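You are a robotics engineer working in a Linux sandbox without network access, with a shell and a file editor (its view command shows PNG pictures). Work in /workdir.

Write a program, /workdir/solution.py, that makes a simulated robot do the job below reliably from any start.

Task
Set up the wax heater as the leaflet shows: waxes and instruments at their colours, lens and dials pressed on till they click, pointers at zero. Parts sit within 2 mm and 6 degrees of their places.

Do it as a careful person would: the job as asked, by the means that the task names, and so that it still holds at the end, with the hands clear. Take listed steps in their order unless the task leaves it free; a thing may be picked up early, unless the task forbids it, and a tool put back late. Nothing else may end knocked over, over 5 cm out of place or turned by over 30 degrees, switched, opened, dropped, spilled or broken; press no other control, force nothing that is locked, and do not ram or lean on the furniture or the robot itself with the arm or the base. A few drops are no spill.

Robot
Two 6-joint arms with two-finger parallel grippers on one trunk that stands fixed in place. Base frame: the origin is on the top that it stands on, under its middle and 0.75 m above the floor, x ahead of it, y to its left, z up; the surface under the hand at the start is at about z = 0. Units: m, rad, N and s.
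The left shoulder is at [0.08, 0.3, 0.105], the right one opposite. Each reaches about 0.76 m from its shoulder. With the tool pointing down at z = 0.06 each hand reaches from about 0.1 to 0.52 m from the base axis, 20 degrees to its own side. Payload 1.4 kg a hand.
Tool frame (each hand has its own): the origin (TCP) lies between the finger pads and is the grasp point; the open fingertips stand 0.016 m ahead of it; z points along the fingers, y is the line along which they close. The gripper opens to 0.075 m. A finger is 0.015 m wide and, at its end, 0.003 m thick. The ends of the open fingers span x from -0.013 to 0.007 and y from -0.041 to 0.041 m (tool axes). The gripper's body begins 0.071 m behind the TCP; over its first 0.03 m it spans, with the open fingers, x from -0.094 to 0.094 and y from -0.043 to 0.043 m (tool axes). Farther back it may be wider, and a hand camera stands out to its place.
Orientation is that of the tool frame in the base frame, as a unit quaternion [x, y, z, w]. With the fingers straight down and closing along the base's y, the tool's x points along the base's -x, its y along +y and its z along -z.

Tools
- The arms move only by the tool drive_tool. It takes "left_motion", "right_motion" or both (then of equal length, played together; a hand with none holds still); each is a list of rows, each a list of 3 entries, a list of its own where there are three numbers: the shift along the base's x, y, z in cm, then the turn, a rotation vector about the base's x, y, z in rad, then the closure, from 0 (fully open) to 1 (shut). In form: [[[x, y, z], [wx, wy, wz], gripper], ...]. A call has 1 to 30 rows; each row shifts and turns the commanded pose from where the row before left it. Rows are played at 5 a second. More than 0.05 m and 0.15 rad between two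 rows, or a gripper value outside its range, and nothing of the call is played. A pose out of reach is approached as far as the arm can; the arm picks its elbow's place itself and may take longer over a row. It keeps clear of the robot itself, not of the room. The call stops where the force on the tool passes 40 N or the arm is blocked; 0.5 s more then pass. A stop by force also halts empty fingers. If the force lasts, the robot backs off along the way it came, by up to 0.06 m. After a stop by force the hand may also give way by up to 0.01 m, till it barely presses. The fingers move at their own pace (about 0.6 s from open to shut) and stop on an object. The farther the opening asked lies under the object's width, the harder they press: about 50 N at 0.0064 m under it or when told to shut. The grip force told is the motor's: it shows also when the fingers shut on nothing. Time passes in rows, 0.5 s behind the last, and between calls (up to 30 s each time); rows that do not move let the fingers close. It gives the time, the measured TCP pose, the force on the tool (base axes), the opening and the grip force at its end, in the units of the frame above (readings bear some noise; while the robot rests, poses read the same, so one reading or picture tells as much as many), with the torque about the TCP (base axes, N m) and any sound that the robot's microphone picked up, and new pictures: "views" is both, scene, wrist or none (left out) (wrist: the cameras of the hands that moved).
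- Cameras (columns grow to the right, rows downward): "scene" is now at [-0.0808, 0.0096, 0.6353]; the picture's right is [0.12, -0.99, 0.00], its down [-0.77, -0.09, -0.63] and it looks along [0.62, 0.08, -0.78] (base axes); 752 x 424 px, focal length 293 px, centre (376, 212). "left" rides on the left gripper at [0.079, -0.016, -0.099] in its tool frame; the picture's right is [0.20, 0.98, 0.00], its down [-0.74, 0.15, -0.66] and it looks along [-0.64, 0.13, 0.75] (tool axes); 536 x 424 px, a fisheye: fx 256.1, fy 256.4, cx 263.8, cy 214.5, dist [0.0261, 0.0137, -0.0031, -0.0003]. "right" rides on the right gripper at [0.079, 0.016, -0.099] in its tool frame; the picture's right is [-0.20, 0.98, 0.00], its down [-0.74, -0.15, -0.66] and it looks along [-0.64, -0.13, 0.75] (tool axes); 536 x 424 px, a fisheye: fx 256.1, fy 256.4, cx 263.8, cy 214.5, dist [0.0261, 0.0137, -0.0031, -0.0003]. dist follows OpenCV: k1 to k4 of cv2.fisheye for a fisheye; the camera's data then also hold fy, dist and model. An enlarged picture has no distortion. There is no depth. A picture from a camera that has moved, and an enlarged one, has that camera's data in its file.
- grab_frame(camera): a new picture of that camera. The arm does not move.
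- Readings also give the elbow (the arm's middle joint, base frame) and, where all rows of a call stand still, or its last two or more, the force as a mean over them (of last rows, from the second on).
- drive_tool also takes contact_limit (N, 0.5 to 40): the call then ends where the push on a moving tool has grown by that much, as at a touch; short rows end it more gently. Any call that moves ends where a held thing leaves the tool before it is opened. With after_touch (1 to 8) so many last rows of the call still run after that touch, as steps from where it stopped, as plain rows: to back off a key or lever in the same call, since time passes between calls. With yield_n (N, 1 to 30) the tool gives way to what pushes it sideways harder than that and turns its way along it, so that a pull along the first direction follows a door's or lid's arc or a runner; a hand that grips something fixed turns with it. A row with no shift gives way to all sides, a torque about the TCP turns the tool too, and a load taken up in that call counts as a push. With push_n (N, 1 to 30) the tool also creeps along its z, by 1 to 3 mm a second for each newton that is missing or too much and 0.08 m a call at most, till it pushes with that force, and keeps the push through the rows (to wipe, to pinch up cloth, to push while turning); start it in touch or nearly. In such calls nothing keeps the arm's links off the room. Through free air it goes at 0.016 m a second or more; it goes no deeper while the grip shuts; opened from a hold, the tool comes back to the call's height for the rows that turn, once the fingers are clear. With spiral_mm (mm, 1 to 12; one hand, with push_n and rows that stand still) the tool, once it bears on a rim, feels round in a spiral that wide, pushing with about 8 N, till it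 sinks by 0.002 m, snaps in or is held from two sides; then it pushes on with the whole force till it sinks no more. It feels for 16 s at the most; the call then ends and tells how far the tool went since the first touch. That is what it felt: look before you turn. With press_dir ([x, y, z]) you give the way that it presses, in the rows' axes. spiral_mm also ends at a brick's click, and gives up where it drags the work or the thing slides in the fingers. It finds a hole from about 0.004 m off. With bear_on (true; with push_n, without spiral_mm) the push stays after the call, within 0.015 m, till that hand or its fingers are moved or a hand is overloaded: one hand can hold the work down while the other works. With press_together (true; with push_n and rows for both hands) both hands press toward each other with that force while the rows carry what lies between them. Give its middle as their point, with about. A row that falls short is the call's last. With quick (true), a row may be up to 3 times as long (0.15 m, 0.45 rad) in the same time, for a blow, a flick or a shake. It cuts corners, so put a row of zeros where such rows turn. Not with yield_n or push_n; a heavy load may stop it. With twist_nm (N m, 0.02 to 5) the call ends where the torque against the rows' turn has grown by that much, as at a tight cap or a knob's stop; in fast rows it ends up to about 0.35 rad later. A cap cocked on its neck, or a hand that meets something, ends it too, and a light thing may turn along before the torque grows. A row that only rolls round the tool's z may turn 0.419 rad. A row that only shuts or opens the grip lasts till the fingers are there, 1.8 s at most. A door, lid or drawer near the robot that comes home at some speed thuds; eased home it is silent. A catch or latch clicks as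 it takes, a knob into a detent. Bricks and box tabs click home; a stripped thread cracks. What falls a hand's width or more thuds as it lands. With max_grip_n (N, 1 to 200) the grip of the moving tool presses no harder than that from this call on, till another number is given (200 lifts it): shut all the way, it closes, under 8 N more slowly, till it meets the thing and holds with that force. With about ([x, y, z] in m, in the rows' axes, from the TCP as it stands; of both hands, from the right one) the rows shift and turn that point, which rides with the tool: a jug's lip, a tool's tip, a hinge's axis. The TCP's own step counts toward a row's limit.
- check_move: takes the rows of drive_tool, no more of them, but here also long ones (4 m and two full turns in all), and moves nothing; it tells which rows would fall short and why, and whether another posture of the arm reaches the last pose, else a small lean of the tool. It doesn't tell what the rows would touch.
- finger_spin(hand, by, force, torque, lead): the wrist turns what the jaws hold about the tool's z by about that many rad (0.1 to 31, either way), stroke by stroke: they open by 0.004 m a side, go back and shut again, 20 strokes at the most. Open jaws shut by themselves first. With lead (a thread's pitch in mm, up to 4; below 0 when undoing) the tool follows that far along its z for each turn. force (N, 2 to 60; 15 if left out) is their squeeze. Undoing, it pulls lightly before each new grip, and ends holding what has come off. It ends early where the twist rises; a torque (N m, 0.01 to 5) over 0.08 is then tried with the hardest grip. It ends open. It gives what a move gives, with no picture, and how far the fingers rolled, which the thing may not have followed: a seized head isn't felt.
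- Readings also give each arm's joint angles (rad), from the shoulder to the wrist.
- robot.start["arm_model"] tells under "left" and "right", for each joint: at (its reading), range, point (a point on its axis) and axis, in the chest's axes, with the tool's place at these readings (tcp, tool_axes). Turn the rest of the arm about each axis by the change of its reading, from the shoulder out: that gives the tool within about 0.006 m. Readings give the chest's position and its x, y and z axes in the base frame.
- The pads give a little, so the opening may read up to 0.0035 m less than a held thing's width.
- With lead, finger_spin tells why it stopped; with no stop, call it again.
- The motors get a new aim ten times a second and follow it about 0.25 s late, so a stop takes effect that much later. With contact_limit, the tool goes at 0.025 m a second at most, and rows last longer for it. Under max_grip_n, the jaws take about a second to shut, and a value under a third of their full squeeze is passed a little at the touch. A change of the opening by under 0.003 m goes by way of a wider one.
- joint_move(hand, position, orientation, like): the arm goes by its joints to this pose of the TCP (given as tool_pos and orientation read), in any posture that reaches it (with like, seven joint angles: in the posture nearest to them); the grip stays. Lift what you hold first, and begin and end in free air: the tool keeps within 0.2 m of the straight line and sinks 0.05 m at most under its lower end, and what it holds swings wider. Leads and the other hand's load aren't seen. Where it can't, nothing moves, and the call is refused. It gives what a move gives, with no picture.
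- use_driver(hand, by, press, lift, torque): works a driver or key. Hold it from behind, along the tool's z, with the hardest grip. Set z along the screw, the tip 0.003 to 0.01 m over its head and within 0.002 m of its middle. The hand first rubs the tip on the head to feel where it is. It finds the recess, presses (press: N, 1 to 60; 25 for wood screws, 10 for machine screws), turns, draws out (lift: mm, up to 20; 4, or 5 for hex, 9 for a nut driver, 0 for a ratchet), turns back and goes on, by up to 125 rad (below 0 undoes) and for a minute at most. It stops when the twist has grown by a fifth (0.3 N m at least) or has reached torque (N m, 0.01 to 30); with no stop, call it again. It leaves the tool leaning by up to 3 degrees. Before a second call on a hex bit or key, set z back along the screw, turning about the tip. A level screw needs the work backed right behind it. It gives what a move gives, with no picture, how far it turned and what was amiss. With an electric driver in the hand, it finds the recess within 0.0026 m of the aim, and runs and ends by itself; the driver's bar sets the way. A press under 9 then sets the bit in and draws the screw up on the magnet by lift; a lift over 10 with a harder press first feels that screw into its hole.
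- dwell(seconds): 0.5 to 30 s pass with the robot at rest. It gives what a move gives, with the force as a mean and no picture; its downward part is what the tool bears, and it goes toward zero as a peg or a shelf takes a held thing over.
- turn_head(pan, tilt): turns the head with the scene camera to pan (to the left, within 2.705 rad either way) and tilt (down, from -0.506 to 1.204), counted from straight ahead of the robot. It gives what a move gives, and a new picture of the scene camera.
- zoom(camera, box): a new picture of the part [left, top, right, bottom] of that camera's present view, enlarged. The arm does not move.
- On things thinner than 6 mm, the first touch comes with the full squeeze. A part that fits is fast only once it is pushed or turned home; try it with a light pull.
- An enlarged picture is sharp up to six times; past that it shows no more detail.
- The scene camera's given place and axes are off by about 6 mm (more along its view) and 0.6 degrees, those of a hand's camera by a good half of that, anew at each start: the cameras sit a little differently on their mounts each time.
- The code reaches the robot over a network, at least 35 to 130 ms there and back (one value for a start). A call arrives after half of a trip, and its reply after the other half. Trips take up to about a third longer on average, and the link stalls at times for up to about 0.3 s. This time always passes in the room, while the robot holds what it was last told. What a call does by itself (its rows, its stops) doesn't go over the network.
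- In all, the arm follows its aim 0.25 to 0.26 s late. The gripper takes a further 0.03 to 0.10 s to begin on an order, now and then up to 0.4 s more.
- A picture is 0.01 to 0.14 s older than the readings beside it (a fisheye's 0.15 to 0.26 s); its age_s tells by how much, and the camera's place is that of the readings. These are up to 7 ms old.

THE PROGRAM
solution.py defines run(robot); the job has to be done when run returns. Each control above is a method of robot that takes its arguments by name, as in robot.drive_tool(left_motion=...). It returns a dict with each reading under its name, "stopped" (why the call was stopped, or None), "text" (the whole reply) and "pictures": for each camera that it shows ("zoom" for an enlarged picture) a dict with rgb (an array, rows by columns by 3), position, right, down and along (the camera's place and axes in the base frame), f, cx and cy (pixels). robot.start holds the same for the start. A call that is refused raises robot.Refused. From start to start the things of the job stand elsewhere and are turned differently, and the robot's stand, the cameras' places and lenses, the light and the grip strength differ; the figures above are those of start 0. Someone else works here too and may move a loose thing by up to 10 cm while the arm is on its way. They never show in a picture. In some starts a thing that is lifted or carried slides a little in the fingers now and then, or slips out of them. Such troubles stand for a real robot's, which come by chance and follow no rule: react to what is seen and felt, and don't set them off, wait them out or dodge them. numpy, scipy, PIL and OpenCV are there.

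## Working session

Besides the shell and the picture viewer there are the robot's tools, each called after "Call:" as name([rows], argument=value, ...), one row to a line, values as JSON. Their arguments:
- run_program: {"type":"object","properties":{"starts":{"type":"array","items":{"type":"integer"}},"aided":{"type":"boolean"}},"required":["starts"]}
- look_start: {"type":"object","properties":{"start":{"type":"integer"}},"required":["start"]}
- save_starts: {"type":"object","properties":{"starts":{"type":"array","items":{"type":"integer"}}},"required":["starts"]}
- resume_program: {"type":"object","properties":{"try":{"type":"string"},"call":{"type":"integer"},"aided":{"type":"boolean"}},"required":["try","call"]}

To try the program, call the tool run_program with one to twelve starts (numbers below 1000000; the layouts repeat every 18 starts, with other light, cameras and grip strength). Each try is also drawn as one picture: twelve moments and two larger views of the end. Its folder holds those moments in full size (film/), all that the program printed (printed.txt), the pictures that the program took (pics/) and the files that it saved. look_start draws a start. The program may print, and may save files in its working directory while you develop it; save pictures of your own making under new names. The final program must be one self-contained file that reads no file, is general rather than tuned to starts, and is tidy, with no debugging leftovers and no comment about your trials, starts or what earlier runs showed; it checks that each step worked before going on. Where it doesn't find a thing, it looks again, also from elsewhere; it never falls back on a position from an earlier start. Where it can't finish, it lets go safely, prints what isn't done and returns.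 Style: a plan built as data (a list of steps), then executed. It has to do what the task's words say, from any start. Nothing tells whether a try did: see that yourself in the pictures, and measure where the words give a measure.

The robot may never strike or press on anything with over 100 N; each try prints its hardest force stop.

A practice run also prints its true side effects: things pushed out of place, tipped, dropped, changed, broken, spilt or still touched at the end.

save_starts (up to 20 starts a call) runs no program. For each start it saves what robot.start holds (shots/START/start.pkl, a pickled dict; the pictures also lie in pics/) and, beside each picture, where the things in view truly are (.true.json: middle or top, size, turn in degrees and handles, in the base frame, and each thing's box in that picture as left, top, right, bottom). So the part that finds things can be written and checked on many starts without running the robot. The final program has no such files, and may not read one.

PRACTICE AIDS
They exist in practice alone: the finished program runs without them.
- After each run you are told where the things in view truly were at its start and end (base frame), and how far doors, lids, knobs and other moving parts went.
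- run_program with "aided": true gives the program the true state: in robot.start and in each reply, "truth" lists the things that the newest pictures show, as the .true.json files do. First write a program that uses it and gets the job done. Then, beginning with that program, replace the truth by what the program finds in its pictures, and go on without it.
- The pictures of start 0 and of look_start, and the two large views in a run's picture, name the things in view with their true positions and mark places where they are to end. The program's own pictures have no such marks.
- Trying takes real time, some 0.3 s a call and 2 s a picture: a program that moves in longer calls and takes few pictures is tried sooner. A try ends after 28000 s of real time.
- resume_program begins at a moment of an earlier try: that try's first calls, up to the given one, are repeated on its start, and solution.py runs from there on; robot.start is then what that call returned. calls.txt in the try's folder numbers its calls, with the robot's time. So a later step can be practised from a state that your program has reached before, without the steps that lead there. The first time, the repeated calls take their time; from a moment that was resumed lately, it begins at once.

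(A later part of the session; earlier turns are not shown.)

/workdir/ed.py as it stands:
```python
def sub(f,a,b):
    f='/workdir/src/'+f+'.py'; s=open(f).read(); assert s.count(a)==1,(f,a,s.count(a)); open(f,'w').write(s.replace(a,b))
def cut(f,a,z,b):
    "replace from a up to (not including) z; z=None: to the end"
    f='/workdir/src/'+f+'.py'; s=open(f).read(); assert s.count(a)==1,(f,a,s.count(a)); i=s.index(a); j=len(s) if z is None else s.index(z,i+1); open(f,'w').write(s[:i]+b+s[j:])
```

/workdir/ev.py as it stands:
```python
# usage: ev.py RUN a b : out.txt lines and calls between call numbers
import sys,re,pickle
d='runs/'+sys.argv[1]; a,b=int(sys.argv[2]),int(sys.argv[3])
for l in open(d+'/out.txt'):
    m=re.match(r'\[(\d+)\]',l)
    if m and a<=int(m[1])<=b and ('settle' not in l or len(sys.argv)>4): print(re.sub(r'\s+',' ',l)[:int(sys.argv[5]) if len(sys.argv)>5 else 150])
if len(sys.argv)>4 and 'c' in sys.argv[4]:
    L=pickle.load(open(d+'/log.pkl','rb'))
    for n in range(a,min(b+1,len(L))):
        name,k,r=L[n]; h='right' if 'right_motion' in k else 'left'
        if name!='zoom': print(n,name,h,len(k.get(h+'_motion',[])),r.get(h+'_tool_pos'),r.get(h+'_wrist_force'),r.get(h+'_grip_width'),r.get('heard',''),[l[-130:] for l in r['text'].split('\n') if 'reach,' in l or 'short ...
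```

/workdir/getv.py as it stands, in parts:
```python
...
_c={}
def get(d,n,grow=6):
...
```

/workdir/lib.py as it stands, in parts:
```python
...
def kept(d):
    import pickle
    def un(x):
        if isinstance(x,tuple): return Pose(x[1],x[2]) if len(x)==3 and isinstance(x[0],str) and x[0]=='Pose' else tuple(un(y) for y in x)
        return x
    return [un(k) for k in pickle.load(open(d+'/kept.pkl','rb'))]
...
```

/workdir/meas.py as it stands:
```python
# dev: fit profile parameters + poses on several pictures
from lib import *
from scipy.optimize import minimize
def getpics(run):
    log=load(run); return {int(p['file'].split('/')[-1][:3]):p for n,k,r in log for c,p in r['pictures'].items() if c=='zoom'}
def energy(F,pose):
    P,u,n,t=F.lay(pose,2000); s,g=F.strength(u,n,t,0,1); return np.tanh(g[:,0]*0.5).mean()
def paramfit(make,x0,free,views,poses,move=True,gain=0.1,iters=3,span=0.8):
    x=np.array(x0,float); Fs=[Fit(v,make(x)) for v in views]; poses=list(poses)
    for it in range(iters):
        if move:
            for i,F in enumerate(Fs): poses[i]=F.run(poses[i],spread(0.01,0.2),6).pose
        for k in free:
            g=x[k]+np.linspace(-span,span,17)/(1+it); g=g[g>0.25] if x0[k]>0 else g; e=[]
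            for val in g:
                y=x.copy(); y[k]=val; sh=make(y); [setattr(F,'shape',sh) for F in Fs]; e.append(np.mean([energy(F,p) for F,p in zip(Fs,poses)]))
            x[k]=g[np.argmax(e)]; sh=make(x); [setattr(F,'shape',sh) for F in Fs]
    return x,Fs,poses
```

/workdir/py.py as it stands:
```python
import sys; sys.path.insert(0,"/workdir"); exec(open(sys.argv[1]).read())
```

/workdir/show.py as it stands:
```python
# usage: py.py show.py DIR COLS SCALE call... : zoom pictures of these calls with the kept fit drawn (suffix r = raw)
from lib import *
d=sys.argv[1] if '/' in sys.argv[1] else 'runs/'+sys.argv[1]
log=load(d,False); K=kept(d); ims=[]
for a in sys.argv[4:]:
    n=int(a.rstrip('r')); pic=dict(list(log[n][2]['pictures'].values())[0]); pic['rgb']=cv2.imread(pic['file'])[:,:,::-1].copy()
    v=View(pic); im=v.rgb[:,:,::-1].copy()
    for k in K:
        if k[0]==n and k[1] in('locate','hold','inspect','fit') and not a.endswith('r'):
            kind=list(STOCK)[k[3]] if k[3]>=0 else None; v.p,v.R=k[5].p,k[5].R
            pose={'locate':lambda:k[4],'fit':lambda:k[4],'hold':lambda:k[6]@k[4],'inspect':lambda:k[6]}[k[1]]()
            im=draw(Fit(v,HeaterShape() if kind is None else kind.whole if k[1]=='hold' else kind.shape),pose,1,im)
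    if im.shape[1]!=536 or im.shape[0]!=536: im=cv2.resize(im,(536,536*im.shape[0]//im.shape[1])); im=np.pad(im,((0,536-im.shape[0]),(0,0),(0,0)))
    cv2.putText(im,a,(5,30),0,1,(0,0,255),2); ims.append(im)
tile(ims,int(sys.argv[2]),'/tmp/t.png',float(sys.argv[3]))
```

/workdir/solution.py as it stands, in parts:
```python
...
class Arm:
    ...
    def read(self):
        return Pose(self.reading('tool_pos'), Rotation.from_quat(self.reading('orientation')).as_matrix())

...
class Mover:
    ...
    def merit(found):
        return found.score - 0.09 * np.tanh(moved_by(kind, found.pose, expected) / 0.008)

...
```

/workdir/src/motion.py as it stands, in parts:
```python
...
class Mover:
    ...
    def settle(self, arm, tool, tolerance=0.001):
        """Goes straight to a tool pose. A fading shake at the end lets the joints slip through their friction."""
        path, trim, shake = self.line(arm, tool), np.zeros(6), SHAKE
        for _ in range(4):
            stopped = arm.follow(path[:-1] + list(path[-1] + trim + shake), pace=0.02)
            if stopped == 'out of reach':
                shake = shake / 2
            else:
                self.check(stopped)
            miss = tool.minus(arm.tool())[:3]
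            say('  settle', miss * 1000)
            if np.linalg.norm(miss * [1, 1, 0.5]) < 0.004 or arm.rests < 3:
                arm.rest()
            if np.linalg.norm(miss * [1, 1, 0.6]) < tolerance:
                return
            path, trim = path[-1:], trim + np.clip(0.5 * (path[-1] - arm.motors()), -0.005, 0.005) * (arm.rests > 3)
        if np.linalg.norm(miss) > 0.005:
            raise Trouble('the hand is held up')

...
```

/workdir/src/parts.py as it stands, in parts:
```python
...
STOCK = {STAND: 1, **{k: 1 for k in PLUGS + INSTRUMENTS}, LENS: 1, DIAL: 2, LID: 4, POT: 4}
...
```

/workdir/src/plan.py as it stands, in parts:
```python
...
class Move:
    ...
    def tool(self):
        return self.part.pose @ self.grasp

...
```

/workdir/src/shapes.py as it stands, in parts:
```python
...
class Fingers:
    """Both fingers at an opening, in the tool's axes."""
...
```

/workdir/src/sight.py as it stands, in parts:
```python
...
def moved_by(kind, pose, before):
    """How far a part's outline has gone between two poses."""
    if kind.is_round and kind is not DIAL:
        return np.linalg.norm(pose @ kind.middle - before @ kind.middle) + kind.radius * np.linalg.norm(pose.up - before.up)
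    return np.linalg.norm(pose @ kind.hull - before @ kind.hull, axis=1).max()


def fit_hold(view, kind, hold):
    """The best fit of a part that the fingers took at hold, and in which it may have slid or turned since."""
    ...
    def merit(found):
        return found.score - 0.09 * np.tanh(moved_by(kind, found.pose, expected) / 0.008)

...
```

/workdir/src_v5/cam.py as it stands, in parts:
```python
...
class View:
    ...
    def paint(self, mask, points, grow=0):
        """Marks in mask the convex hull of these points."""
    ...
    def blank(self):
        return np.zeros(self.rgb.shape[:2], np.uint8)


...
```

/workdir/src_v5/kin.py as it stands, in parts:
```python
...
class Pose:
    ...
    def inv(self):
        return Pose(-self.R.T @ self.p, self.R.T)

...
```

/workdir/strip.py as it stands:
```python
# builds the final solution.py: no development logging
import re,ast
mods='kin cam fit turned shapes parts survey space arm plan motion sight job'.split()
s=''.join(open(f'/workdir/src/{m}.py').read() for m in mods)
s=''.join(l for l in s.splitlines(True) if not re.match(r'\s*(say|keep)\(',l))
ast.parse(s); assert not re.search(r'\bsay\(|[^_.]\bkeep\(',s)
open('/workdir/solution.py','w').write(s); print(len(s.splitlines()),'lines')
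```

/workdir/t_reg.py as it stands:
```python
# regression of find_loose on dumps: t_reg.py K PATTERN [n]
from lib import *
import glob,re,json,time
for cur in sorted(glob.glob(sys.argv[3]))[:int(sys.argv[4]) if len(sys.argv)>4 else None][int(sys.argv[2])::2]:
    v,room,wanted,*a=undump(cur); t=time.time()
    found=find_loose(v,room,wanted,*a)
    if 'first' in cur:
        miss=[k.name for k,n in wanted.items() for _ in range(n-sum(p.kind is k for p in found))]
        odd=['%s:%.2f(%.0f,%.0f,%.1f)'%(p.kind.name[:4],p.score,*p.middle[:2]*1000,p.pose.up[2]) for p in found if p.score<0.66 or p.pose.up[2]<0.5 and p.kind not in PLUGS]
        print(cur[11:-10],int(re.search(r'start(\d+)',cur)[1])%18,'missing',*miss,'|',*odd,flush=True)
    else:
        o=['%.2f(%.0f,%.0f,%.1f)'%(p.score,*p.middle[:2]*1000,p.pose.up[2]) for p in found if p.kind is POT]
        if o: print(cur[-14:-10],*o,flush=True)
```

```bash
cd /workdir; python3 ev.py 017_start33 440 530 c | grep -v "mat \|settle" | awk '!/check_move/' | cut -c1-150 | grep "^\[44[0-9]\] \(move\|STEP\)\|^45[5-9]\|^46[0-3]\|^479\|^48[0-2]\|^49[4-7]\|^\[5[0-3]" | head -40; python3 show.py 017_start33 3 0.75 459 478 492
```

```text
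[501] hold 0.583 [ 2.4 0.1 -2.2 2. -9.7 0.1] 21.8 
[502] heater 0.893 0.696 [-1. 0.2 -0.1 2. 5.2 -0.3] 
[507] heater 0.872 0.616 [-0.1 -0.7 0.1 1.6 5.3 -1.9] 
[510] down [-0.1 -0.2 8.2 -0.1 -1.8 2.2] [0.4, -0.3, -1.4] 
[511] down [ 0.6 -0.2 0.1 0.2 -4.5 2.8] [0.4, 0.2, 1.9] 
[515] heater 0.886 0.764 [0.1 0.8 0.2 0.8 6.5 2. ] 
[516] seated stand in its frame 0.806 0.745 0.5 [0.5 0.3 0.5] 
[516] STEP orange instrument in its ring 915 
[516] move right 10.2 last [ 456.4 -210.3 8. ] 9 [40, 40] 
[520] locate instrument 0.98 [ 1.2 -0.1 -1.7] 1 True 
[523] gripped 8.1 36.2 
[526] hold 0.713 [-0.4 0.1 0.9 -8.3 22.7 7.2] 8.1 
[527] heater 0.747 0.344 [ 0.5 -1.2 -0.1 0.8 -1.7 -1. ] 
[529] heater 0.898 0.428 [-0.5 0.8 -1. 1.1 -0.4 1.2] 
455 drive_tool left 9 [0.4503, 0.0979, 0.0665] [-1.0, -0.4, 1.3] 0.0218  []
456 drive_tool left 8 [0.4508, 0.0981, 0.0667] [1.1, 0.3, 2.3] 0.0218  []
457 drive_tool left 8 [0.4506, 0.097, 0.0664] [-1.5, -0.1, 1.6] 0.0218  []
458 drive_tool left 8 [0.451, 0.0972, 0.0661] [1.3, -0.5, 3.5] 0.0218  []
460 drive_tool left 8 [0.4507, 0.0964, 0.066] [-3.1, 0.6, 1.4] 0.0218  []
461 drive_tool left 8 [0.4503, 0.095, 0.066] [1.3, 0.9, 3.8] 0.0218  []
462 drive_tool left 8 [0.4509, 0.0964, 0.0654] [-0.8, 0.2, 4.0] 0.0218  []
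463 drive_tool left 8 [0.4513, 0.0961, 0.0649] [-0.9, 0.5, 5.8] 0.0218  []
479 drive_tool left 9 [0.45, 0.1009, 0.0553] [1.0, -1.8, 0.5] 0.0218  []
480 drive_tool left 8 [0.4498, 0.1011, 0.0566] [0.4, -1.4, -1.0] 0.0218  []
481 drive_tool left 8 [0.4504, 0.1075, 0.06] [-1.3, 0.0, -0.2] 0.0218  []
482 drive_tool left 8 [0.4488, 0.1075, 0.0602] [-1.1, 0.5, -1.2] 0.0218  []
494 drive_tool left 10 [0.3201, -0.1415, 0.0186] [-1.4, 2.0, 0.3] 0.0517  []
495 drive_tool left 8 [0.3216, -0.1415, 0.0185] [-2.1, 2.7, -0.2] 0.0517  []
496 drive_tool left 8 [0.3205, -0.1426, 0.0195] [0.0, -0.1, 0.4] 0.0517  []
497 drive_tool left 8 [0.3206, -0.1425, 0.0234] [-3.5, 3.1, -0.5] 0.0517  []
```

View /tmp/t.png

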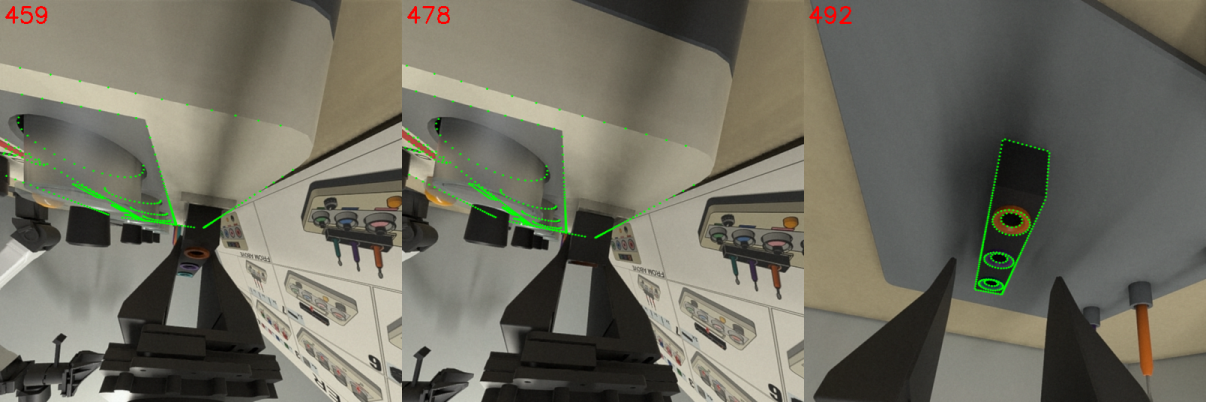

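```bash
cd /workdir; python3 ev.py 017_start33 436 454 | grep -v "mat " | cut -c1-120;  python3 show.py 017_start33 3 0.75 453 466 477
```

```text
[437] STEP stand in its frame 774 
[437] move left 5.93 last [ 321.5 -180.4 8. ] 22 [29, 29] 
[441] locate stand 0.793 [-0.5 -0.8 2.4] 1 True 
[447] gripped 21.8 18 
[450] hold 0.669 [ 10.8 -0.1 -5.5 2.8 421.8 -27.2] 21.8 
[451] heater 0.875 0.778 [ 0.7 -1.7 -0.1 0.4 7.1 -2.8] 
[453] hold 0.721 [ 0.1 0.3 0.1 14.3 4.3 -21.3] 21.8 
[454] heater 0.8 0.642 [ 1. 0.7 -0.8 -2.4 4.3 -1.7] 
```

View /tmp/t.png

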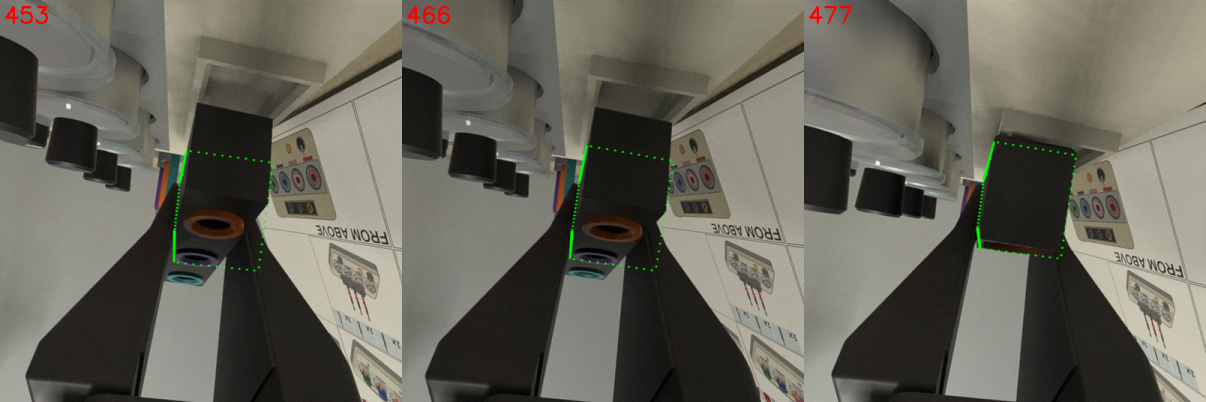

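```bash
cd /workdir; python3 - <<'EOF'
from ed import *
sub('sight','        return found.score - 0.09 * np.tanh(','        return min(found.score, found.cover + 0.08) - 0.09 * np.tanh(')
sub('motion','''            if np.linalg.norm(miss * [1, 1, 0.5]) < 0.004 or arm.rests < 3:
''','''            if np.linalg.norm(miss[:2]) < 0.004 and miss[2] > -0.003 or arm.rests < 3:
''')
EOF
cat > t_hold.py <<'EOF'
from getv import *
import glob,getv
n=0;S=[]
for d in sorted(glob.glob('runs/01[5-7]_*'))[int(sys.argv[2])::2]:
    for k in [k for k in kept(d) if k[1]=='hold']:
        kind=list(STOCK)[k[3]]; v,pose=get(d,k[0],2+0.006*900); taken=k[8]
        v.mask=v.blank()
        for f in Fingers(v.width).both: v.paint(v.mask,v.tool@f.rings.reshape(-1,3),2+0.006*v.f[0])
        f=fit_hold(v,kind,taken); hold=v.tool.inv@f.pose; n+=1; S.append((k[3],f.score,f.cover))
        a,b,c=(1000*moved_by(kind,*x) for x in ((k[4],taken),(hold,taken),(hold,k[4])))
        if c>1.5 or b>6: print(d[5:],k[0],kind.name,'old %.2f moved %.0f; new %.2f/%.2f moved %.0f; diff %.1f'%(k[7],a,f.score,f.cover,b,c),flush=True)
    getv._c.clear()
EOF
export OMP_NUM_THREADS=1; time (timeout 560 python3 py.py t_hold.py 0 & timeout 560 python3 py.py t_hold.py 1; wait) 2>&1 | sort
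```

```text
015_start10 518 dial old 0.61 moved 24; new 0.61/0.61 moved 24; diff 0.0
015_start12 386 plug old 0.87 moved 6; new 0.87/0.74 moved 6; diff 0.0
015_start12 469 plug old 0.74 moved 7; new 0.74/0.77 moved 7; diff 0.0
015_start12 74 pot old 0.92 moved 6; new 0.92/0.89 moved 6; diff 0.0
015_start22 266 plug old 0.81 moved 1; new 0.86/0.71 moved 4; diff 5.5
015_start22 545 stand old 0.70 moved 7; new 0.70/0.69 moved 7; diff 0.0
015_start23 104 pot old 0.90 moved 7; new 0.90/0.88 moved 7; diff 0.0
015_start23 247 plug old 0.74 moved 12; new 0.74/0.66 moved 12; diff 0.0
015_start23 404 lid old 0.59 moved 7; new 0.59/0.53 moved 7; diff 0.0
015_start24 94 pot old 0.86 moved 7; new 0.86/0.89 moved 7; diff 0.0
015_start9 194 plug old 0.83 moved 7; new 0.83/0.72 moved 7; diff 0.1
015_start9 292 plug old 0.66 moved 10; new 0.66/0.54 moved 10; diff 0.0
015_start9 376 lid old 0.79 moved 6; new 0.79/0.70 moved 6; diff 0.0
015_start9 680 stand old 0.92 moved 7; new 0.92/0.89 moved 7; diff 0.0
016_start13 157 pot old 0.86 moved 7; new 0.86/0.86 moved 7; diff 0.0
016_start13 168 pot old 0.78 moved 10; new 0.78/0.86 moved 10; diff 0.0
016_start14 149 plug old 0.82 moved 1; new 0.85/0.75 moved 5; diff 5.2
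016_start14 819 lens old 0.94 moved 2; new 0.92/0.91 moved 5; diff 2.9
016_start14 840 lens old 0.92 moved 2; new 0.93/0.91 moved 7; diff 5.2
016_start14 860 lens old 0.91 moved 2; new 0.91/0.91 moved 5; diff 3.1
016_start15 565 instrument old 0.71 moved 13; new 0.71/0.69 moved 13; diff 0.0
016_start16 151 pot old 0.86 moved 7; new 0.86/0.92 moved 7; diff 0.0
016_start16 162 pot old 0.98 moved 10; new 0.98/0.99 moved 10; diff 0.0
016_start41 170 plug old 0.80 moved 1; new 0.81/0.74 moved 1; diff 2.0
016_start41 192 plug old 0.71 moved 10; new 0.71/0.62 moved 10; diff 0.0
016_start43 461 stand old 0.51 moved 14; new 0.51/0.49 moved 14; diff 0.0
017_start19 78 pot old 0.69 moved 11; new 0.69/0.61 moved 11; diff 0.0
017_start19 81 pot old 0.90 moved 13; new 0.90/0.87 moved 13; diff 0.0
017_start21 179 plug old 0.86 moved 1; new 0.86/0.76 moved 2; diff 1.9
017_start21 225 plug old 0.82 moved 2; new 0.87/0.72 moved 4; diff 4.9
017_start28 515 stand old 0.63 moved 10; new 0.63/0.65 moved 10; diff 0.0
017_start28 577 instrument old 0.45 moved 4; new 0.46/0.38 moved 6; diff 4.8
017_start33 450 stand old 0.67 moved 29; new 0.55/0.55 moved 3; diff 30.6
017_start33 453 stand old 0.72 moved 1; new 0.68/0.61 moved 13; diff 13.0
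017_start33 466 stand old 0.76 moved 1; new 0.80/0.80 moved 23; diff 23.1
017_start33 477 stand old 0.82 moved 5; new 0.90/0.85 moved 7; diff 4.2
real	2m8.882s
user	3m46.371s
sys	0m18.755s
```

```bash
cd /workdir; python3 - <<'EOF'
from ed import *
sub('sight','        return min(found.score, found.cover + 0.08) - 0.09 * np.tanh(','        return found.score - 2 * max(0, found.score - found.cover - 0.17) - 0.09 * np.tanh(')
EOF
sed -i 's/if c>1.5 or b>6:/if c>1.0:/' t_hold.py; export OMP_NUM_THREADS=1; (timeout 560 python3 py.py t_hold.py 0 & timeout 560 python3 py.py t_hold.py 1; wait) 2>&1 | sort; cp -r src src_v6; sed -i 's/^CAP = .*/CAP = 1100/' src/dev.py; sh mk.sh plan motion sight job faults; python3 -c "import ast;ast.parse(open('solution.py').read())"
```

```text
016_start14 819 lens old 0.94 moved 2; new 0.92/0.91 moved 5; diff 2.9
016_start14 840 lens old 0.92 moved 2; new 0.93/0.91 moved 7; diff 5.2
016_start14 860 lens old 0.91 moved 2; new 0.91/0.91 moved 5; diff 3.1
017_start33 450 stand old 0.67 moved 29; new 0.55/0.55 moved 3; diff 30.6
017_start33 453 stand old 0.72 moved 1; new 0.68/0.61 moved 13; diff 13.0
017_start33 466 stand old 0.76 moved 1; new 0.80/0.80 moved 23; diff 23.1
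```

```bash
cd /workdir; python3 -m pyflakes solution.py 2>&1 | head; cat > t_x.py <<'EOF'
import ast,builtins
src=open('/workdir/solution.py').read(); t=ast.parse(src)
defined=set(dir(builtins))
for n in ast.walk(t):
    if isinstance(n,(ast.FunctionDef,ast.ClassDef)): defined.add(n.name)
    elif isinstance(n,ast.Name) and isinstance(n.ctx,ast.Store): defined.add(n.id)
    elif isinstance(n,ast.arg): defined.add(n.arg)
    elif isinstance(n,ast.alias): defined.add((n.asname or n.name).split('.')[0])
    elif isinstance(n,ast.ExceptHandler) and n.name: defined.add(n.name)
print({n.id for n in ast.walk(t) if isinstance(n,ast.Name) and n.id not in defined})
EOF
python3 t_x.py; grep -n "look_at(" src/*.py
```

```text
python3.13: No module named pyflakes
set()
src/sight.py:94:    def look_at(self, point, first=None, slant=0.0):
src/sight.py:107:        arm = self.look_at(part.middle, first, 0.5)
src/sight.py:134:            arm = self.look_at(points[i], slant=self.sweeps % 3 * 0.3)
src/sight.py:272:            arm = arm if slant is None else self.look_at(point, slant=slant)
```

Call:
run_program(starts=[54,56,57,62,65,66])

```text
start 54: the program ran to its end; ended at 2574 s after 1080 calls; force stops 0; side effects: none; picture: runs/018_start54/film.png
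truly, at the start (base frame, m): wax heater middle [0.368, 0.068, 0.028], turned -92.0 degrees; steel wax pot middle [0.55, 0.464, 0.019], turned -121.0 degrees; red wax plug middle [0.139, 0.2, 0.013], turned -113.0 degrees; clear pot lid middle [0.538, 0.358, 0.012], turned 107.0 degrees; steel wax pot middle [0.291, 0.277, 0.027], turned -174.0 degrees; pink wax plug middle [0.45, 0.45, 0.021], turned -88.0 degrees; clear pot lid middle [0.352, 0.512, 0.012], turned 170.0 degrees; steel wax pot middle [0.452, 0.278, 0.027], turned 165.0 degrees; blue wax plug middle [0.284, 0.482, 0.017], turned 132.0 degrees; clear pot lid middle [0.157, 0.117, 0.012], turned 74.0 degrees; steel wax pot middle [0.205, 0.01, 0.019], turned 44.0 degrees; green wax plug middle [0.078, 0.464, 0.013], turned 28.0 degrees; clear pot lid middle [0.34, 0.365, 0.02], turned -93.0 degrees; instrument stand middle [0.495, -0.398, 0.015], turned -129.0 degrees; orange waxing instrument middle [0.455, -0.21, 0.062], turned -90.0 degrees; purple waxing instrument middle [0.455, -0.28, 0.062], turned -90.0 degrees
truly, at the end (base frame, m): wax heater middle [0.368, 0.068, 0.028], turned -92.0 degrees; steel wax pot middle [0.55, 0.464, 0.019], turned -121.0 degrees; clear pot lid middle [0.538, 0.358, 0.012], turned 107.0 degrees; steel wax pot middle [0.372, 0.147, 0.043], turned -140.0 degrees; pink wax plug middle [0.45, 0.45, 0.021], turned -88.0 degrees; clear pot lid middle [0.352, 0.512, 0.012], turned 170.0 degrees; steel wax pot middle [0.452, 0.278, 0.027], turned 165.0 degrees; blue wax plug middle [0.284, 0.482, 0.017], turned 131.0 degrees; clear pot lid middle [0.371, 0.146, 0.068], turned -33.0 degrees; steel wax pot middle [0.371, 0.094, 0.043], turned 87.0 degrees; clear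 pot lid middle [0.34, 0.365, 0.02], turned -93.0 degrees; instrument stand middle [0.495, -0.398, 0.015], turned -129.0 degrees; orange waxing instrument middle [0.455, -0.21, 0.062], turned -90.0 degrees; purple waxing instrument middle [0.455, -0.28, 0.062], turned -90.0 degrees; teal waxing instrument middle [0.455, -0.14, 0.062], turned -90.0 degrees; heater dial middle [0.305, -0.119, 0.016], turned 17.0 degrees
Stopped: gave up on the red wax in its pot
Not done: red wax in its pot, lens on the lamp, left dial at zero, stand in its frame, orange instrument in its ring, purple instrument in its ring

start 56: the program ran to its end; ended at 1067 s after 471 calls; force stops 0; side effects: none; picture: runs/018_start56/film.png
truly, at the start (base frame, m): wax heater middle [0.333, -0.142, 0.028], turned -96.0 degrees; steel wax pot middle [0.349, 0.133, 0.027], turned -100.0 degrees; red wax plug middle [0.165, 0.291, 0.013], turned -168.0 degrees; clear pot lid middle [0.158, -0.127, 0.012], turned -59.0 degrees; steel wax pot middle [0.152, 0.185, 0.019], turned 106.0 degrees; pink wax plug middle [0.2, 0.079, 0.013], turned 91.0 degrees; clear pot lid middle [0.323, 0.056, 0.02], turned -18.0 degrees; steel wax pot middle [0.282, 0.227, 0.027], turned -81.0 degrees; blue wax plug middle [0.462, -0.111, 0.013], turned -37.0 degrees; clear pot lid middle [0.395, 0.327, 0.012], turned 29.0 degrees; steel wax pot middle [0.416, 0.085, 0.027], turned -53.0 degrees; green wax plug middle [0.077, 0.028, 0.013], turned -56.0 degrees; clear pot lid middle [0.543, 0.231, 0.012], turned -11.0 degrees; instrument stand middle [0.186, -0.489, 0.015], turned -83.0 degrees; orange waxing instrument middle [0.455, -0.41, 0.062], turned -90.0 degrees; purple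 waxing instrument middle [0.455, -0.48, 0.062], turned -90.0 degrees
truly, at the end (base frame, m): wax heater middle [0.333, -0.142, 0.028], turned -96.0 degrees; steel wax pot middle [0.497, -0.021, 0.018], turned 163.0 degrees; red wax plug middle [0.343, -0.063, 0.041], turned -165.0 degrees; clear pot lid middle [0.158, -0.127, 0.012], turned -59.0 degrees; steel wax pot middle [0.152, 0.185, 0.019], turned 106.0 degrees; pink wax plug middle [0.2, 0.079, 0.013], turned 91.0 degrees; clear pot lid middle [0.343, -0.064, 0.068], turned -23.0 degrees; steel wax pot middle [0.337, -0.116, 0.043], turned -117.0 degrees; blue wax plug middle [0.462, -0.111, 0.013], turned -37.0 degrees; clear pot lid middle [0.395, 0.327, 0.012], turned 29.0 degrees; steel wax pot middle [0.343, -0.064, 0.043], turned 147.0 degrees; green wax plug middle [0.077, 0.028, 0.013], turned -56.0 degrees; clear pot lid middle [0.543, 0.231, 0.012], turned -11.0 degrees; instrument stand middle [0.386, -0.147, 0.061], turned -96.0 degrees; orange waxing instrument middle [0.389, -0.111, 0.106], turned -34.0 degrees; purple waxing instrument middle [0.386, -0.146, 0.106], turned 140.0 degrees
The wax heater is set up.

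start 57: the program ran to its end; ended at 1995 s after 771 calls; force stops 0; side effects: none; picture: runs/018_start57/film.png
truly, at the start (base frame, m): wax heater middle [0.385, 0.008, 0.028], turned -92.0 degrees; red wax plug middle [0.52, 0.376, 0.013], turned 85.0 degrees; steel wax pot middle [0.436, 0.47, 0.019], turned 139.0 degrees; pink wax plug middle [0.333, 0.45, 0.013], turned 179.0 degrees; clear pot lid middle [0.245, -0.004, 0.012], turned 98.0 degrees; steel wax pot middle [0.277, 0.32, 0.027], turned -165.0 degrees; blue wax plug middle [0.545, 0.296, 0.013], turned 61.0 degrees; clear pot lid middle [0.254, 0.1, 0.012], turned 145.0 degrees; steel wax pot middle [0.179, 0.13, 0.019], turned 151.0 degrees; green wax plug middle [0.339, 0.231, 0.021], turned 28.0 degrees; clear pot lid middle [0.371, 0.367, 0.02], turned 69.0 degrees; instrument stand middle [0.38, -0.437, 0.015], turned 3.0 degrees; orange waxing instrument middle [0.433, -0.256, 0.062], turned -91.0 degrees; purple waxing instrument middle [0.432, -0.326, 0.062], turned -91.0 degrees; teal waxing instrument middle [0.434, -0.186, 0.062], turned -91.0 degrees; heater dial middle [0.246, -0.213, 0.016], turned -23.0 degrees
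truly, at the end (base frame, m): wax heater middle [0.385, 0.008, 0.028], turned -92.0 degrees; steel wax pot middle [0.141, 0.34, 0.019], turned 19.0 degrees; red wax plug middle [0.392, 0.085, 0.041], turned 88.0 degrees; clear pot lid middle [0.162, 0.425, 0.012], turned -122.0 degrees; steel wax pot middle [0.436, 0.47, 0.019], turned 139.0 degrees; pink wax plug middle [0.333, 0.45, 0.013], turned 179.0 degrees; clear pot lid middle [0.243, -0.004, 0.012], turned 97.0 degrees; steel wax pot middle [0.389, 0.033, 0.043], turned -52.0 degrees; blue wax plug middle [0.545, 0.296, 0.013], turned 61.0 degrees; clear pot lid middle [0.39, 0.086, 0.068], turned 24.0 degrees; steel wax pot middle [0.391, 0.086, 0.043], turned 69.0 degrees; green wax plug middle [0.339, 0.231, 0.021], turned 28.0 degrees; clear pot lid middle [0.371, 0.367, 0.02], turned 69.0 degrees; instrument stand middle [0.438, 0.006, 0.061], turned -93.0 degrees; orange waxing instrument middle [0.44, 0.042, 0.106], turned 34.0 degrees; purple waxing instrument middle [0.438, 0.009, 0.106], turned -10.0 degrees
The wax heater is set up.

start 62: the program ran to its end; ended at 2280 s after 947 calls; force stops 0; side effects: none; picture: runs/018_start62/film.png
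truly, at the start (base frame, m): wax heater middle [0.334, -0.219, 0.028], turned 5.0 degrees; steel wax pot middle [0.247, 0.215, 0.019], turned -1.0 degrees; red wax plug middle [0.54, 0.027, 0.013], turned -17.0 degrees; clear pot lid middle [0.111, -0.057, 0.012], turned 93.0 degrees; steel wax pot middle [0.22, -0.067, 0.024], turned 104.0 degrees; pink wax plug middle [0.362, 0.015, 0.021], turned 93.0 degrees; clear pot lid middle [0.296, -0.065, 0.02], turned -176.0 degrees; steel wax pot middle [0.578, 0.213, 0.019], turned -43.0 degrees; blue wax plug middle [0.451, -0.342, 0.013], turned 163.0 degrees; clear pot lid middle [0.176, 0.069, 0.012], turned 72.0 degrees; steel wax pot middle [0.283, 0.023, 0.027], turned 145.0 degrees; green wax plug middle [0.114, 0.044, 0.013], turned -96.0 degrees; clear pot lid middle [0.344, 0.116, 0.02], turned 137.0 degrees; instrument stand middle [0.392, -0.407, 0.023], turned 84.0 degrees; orange waxing instrument middle [0.455, -0.51, 0.062], turned -90.0 degrees; purple waxing instrument middle [0.455, -0.58, 0.062], turned -90.0 degrees
truly, at the end (base frame, m): wax heater middle [0.334, -0.219, 0.028], turned 5.0 degrees; steel wax pot middle [0.308, -0.219, 0.043], turned -57.0 degrees; red wax plug middle [0.257, -0.222, 0.041], turned 63.0 degrees; clear pot lid middle [0.111, -0.057, 0.012], turned 93.0 degrees; steel wax pot middle [0.32, -0.167, 0.064], turned 96.0 degrees; pink wax plug middle [0.362, 0.015, 0.021], turned 93.0 degrees; clear pot lid middle [0.257, -0.224, 0.068], turned 175.0 degrees; steel wax pot middle [0.578, 0.213, 0.019], turned -43.0 degrees; blue wax plug middle [0.451, -0.342, 0.013], turned 163.0 degrees; clear pot lid middle [0.176, 0.069, 0.012], turned 72.0 degrees; steel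 wax pot middle [0.257, -0.223, 0.043], turned 108.0 degrees; green wax plug middle [0.114, 0.044, 0.013], turned -96.0 degrees; clear pot lid middle [0.344, 0.116, 0.02], turned 137.0 degrees; instrument stand middle [0.392, -0.407, 0.023], turned 84.0 degrees; orange waxing instrument middle [0.455, -0.51, 0.062], turned -90.0 degrees; purple waxing instrument middle [0.455, -0.58, 0.062], turned -90.0 degrees
Stopped: gave up on the lens on the lamp
Not done: lens on the lamp, left dial at zero, stand in its frame, orange instrument in its ring, purple instrument in its ring

start 65: the program ran to its end; ended at 3151 s after 1100 calls; force stops 0; side effects: none; picture: runs/018_start65/film.png
truly, at the start (base frame, m): wax heater middle [0.365, -0.035, 0.028], turned -90.0 degrees; steel wax pot middle [0.16, 0.281, 0.019], turned -59.0 degrees; red wax plug middle [0.367, 0.178, 0.021], turned 101.0 degrees; clear pot lid middle [0.273, 0.428, 0.012], turned 52.0 degrees; steel wax pot middle [0.216, 0.207, 0.023], turned 79.0 degrees; pink wax plug middle [0.202, 0.288, 0.013], turned 85.0 degrees; clear pot lid middle [0.301, 0.289, 0.02], turned 162.0 degrees; steel wax pot middle [0.411, 0.247, 0.027], turned -84.0 degrees; blue wax plug middle [0.63, 0.198, 0.013], turned -21.0 degrees; clear pot lid middle [0.372, 0.361, 0.02], turned 126.0 degrees; steel wax pot middle [0.444, 0.347, 0.027], turned -41.0 degrees; green wax plug middle [0.492, 0.066, 0.013], turned -118.0 degrees; clear pot lid middle [0.229, 0.103, 0.015], turned 124.0 degrees; instrument stand middle [0.182, -0.08, 0.015], turned 48.0 degrees; orange waxing instrument middle [0.455, -0.31, 0.062], turned -90.0 degrees; teal waxing instrument middle [0.455, -0.24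, 0.062], turned -90.0 degrees
truly, at the end (base frame, m): wax heater middle [0.365, -0.035, 0.028], turned -90.0 degrees; steel wax pot middle [0.367, -0.009, 0.043], turned -29.0 degrees; red wax plug middle [0.367, 0.042, 0.041], turned -123.0 degrees; clear pot lid middle [0.273, 0.428, 0.012], turned 52.0 degrees; steel wax pot middle [0.269, 0.206, 0.026], turned 83.0 degrees; pink wax plug middle [0.202, 0.288, 0.013], turned 85.0 degrees; clear pot lid middle [0.368, 0.044, 0.068], turned 117.0 degrees; steel wax pot middle [0.368, 0.043, 0.043], turned 160.0 degrees; blue wax plug middle [0.63, 0.198, 0.013], turned -21.0 degrees; clear pot lid middle [0.372, 0.361, 0.02], turned 126.0 degrees; steel wax pot middle [0.444, 0.347, 0.027], turned -41.0 degrees; green wax plug middle [0.492, 0.066, 0.013], turned -118.0 degrees; clear pot lid middle [0.177, 0.097, 0.013], turned -106.0 degrees; instrument stand middle [0.417, -0.034, 0.061], turned -90.0 degrees; orange waxing instrument middle [0.417, 0.002, 0.106], turned 136.0 degrees; purple waxing instrument middle [0.411, -0.159, 0.005], turned -90.0 degrees

start 66: the program ran to its end; ended at 1117 s after 497 calls; force stops 0; side effects: none; picture: runs/018_start66/film.png
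truly, at the start (base frame, m): wax heater middle [0.345, -0.129, 0.028], turned -86.0 degrees; steel wax pot middle [0.162, 0.207, 0.019], turned -19.0 degrees; red wax plug middle [0.354, 0.24, 0.021], turned -21.0 degrees; clear pot lid middle [0.349, 0.359, 0.012], turned 86.0 degrees; steel wax pot middle [0.275, 0.113, 0.027], turned 36.0 degrees; pink wax plug middle [0.578, 0.139, 0.013], turned 100.0 degrees; clear pot lid middle [0.19, -0.006, 0.012], turned 2.0 degrees; steel wax pot middle [0.152, 0.273, 0.019], turned -155.0 degrees; blue wax plug middle [0.232, -0.207, 0.013], turned -17.0 degrees; clear pot lid middle [0.279, 0.179, 0.02], turned -172.0 degrees; steel wax pot middle [0.475, -0.047, 0.019], turned 159.0 degrees; green wax plug middle [0.548, 0.203, 0.013], turned -19.0 degrees; clear pot lid middle [0.453, 0.344, 0.012], turned 155.0 degrees; instrument stand middle [0.347, -0.345, 0.023], turned -103.0 degrees; orange waxing instrument middle [0.453, -0.396, 0.062], turned -86.0 degrees; purple waxing instrument middle [0.458, -0.466, 0.062], turned -86.0 degrees
truly, at the end (base frame, m): wax heater middle [0.345, -0.129, 0.028], turned -86.0 degrees; steel wax pot middle [0.142, 0.179, 0.018], turned -94.0 degrees; red wax plug middle [0.342, -0.05, 0.041], turned -43.0 degrees; clear pot lid middle [0.349, 0.359, 0.012], turned 86.0 degrees; steel wax pot middle [0.342, -0.051, 0.043], turned -110.0 degrees; pink wax plug middle [0.578, 0.139, 0.013], turned 100.0 degrees; clear pot lid middle [0.342, -0.051, 0.068], turned -82.0 degrees; steel wax pot middle [0.152, 0.273, 0.019], turned -155.0 degrees; blue wax plug middle [0.232, -0.207, 0.013], turned -17.0 degrees; clear pot lid middle [0.279, 0.179, 0.02], turned -172.0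 degrees; steel wax pot middle [0.346, -0.103, 0.043], turned -77.0 degrees; green wax plug middle [0.548, 0.203, 0.013], turned -19.0 degrees; clear pot lid middle [0.453, 0.344, 0.012], turned 155.0 degrees; instrument stand middle [0.397, -0.125, 0.061], turned -86.0 degrees; orange waxing instrument middle [0.394, -0.09, 0.106], turned -25.0 degrees; purple waxing instrument middle [0.397, -0.125, 0.106], turned -52.0 degrees
The wax heater is set up.
```

```bash
cd /workdir; cat > t_f.py <<'EOF'
import sys,re,glob
for d in sorted(glob.glob('runs/%s_*'%sys.argv[1])):
    o=[]; L=open(d+'/out.txt').read().split('\n'); cur=None
    for l in L:
        m=re.match(r'\[(\d+)\] +(\w+) ?(.*)',l)
        if not m: continue
        n,w,r=int(m[1]),m[2],m[3]
        if w=='FAULT': cur=dict(n=n,k=r.split()[0],sw=0,su=0,rel=0,tr=[]); o.append(cur)
        elif cur:
            cur['end']=n
            if w=='sweep': cur['sw']+=1
            if w=='survey': cur['su']+=1
            if w=='gripped': cur['rel']+=1
            if w=='TROUBLE' and 'left the tool' not in r: cur['tr'].append(r[:22])
    print(d[5:],' | '.join('%s@%d:%d su%d sw%d g%d%s'%(c['k'][:4],c['n'],c['end']-c['n'],c['su'],c['sw'],c['rel'],' '+str(sorted(set(c['tr']))) if c['tr'] else '') for c in o), L[-2][:40])
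EOF
python3 t_f.py 018
```

```text
018_start54 pot@52:34 su1 sw0 g2 | pot@90:22 su1 sw0 g1 | plug@116:42 su1 sw0 g2 | lid@164:916 su12 sw240 g0 [1080] cpu 722 MB 415
018_start56 pot@50:49 su1 sw1 g2 | pot@103:52 su1 sw1 g2 | plug@160:21 su1 sw0 g1 | lid@184:37 su1 sw0 g2 | lens@225:48 su1 sw0 g2 | dial@278:47 su1 sw0 g2 | stan@329:44 su1 sw0 g2 | inst@376:39 su1 sw0 g2 | inst@418:53 su1 sw1 g1 [471] cpu 529 MB 391
018_start57 pot@57:67 su2 sw0 g2 ['no pot where it was se'] | pot@127:41 su1 sw0 g2 | plug@173:21 su1 sw0 g1 | lid@197:45 su1 sw0 g2 | lens@246:40 su1 sw0 g2 | dial@290:161 su2 sw20 g4 | stan@455:159 su2 sw25 g4 | inst@618:91 su1 sw15 g2 | inst@713:58 su1 sw10 g0 [771] cpu 892 MB 398
018_start62 pot@47:44 su1 sw0 g2 | pot@94:43 su1 sw0 g2 | plug@141:46 su1 sw0 g2 | lid@191:41 su1 sw0 g2 | lens@236:711 su11 sw182 g0 ['no lens where it was s'] [947] cpu 777 MB 357
018_start65 pot@50:41 su1 sw0 g2 | pot@95:40 su1 sw0 g2 | plug@140:20 su1 sw0 g1 | lid@163:116 su1 sw20 g2 | lens@283:110 su1 sw20 g2 | dial@397:105 su1 sw20 g2 | stan@505:190 su2 sw40 g4 | inst@699:96 su1 sw20 g2 | inst@799:302 su4 sw75 g0 ['no way to reach the in'] [1101] cpu 1.28e+03 MB 407
018_start66 pot@45:41 su1 sw0 g2 | pot@91:63 su1 sw4 g2 | plug@158:40 su1 sw0 g2 | lid@202:42 su1 sw0 g2 | lens@249:42 su1 sw0 g2 | dial@296:43 su1 sw0 g2 | stan@342:37 su1 sw0 g2 | inst@383:73 su1 sw0 g2 ['the hand is held up'] | inst@459:38 su1 sw0 g1 [497] cpu 460 MB 405
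```

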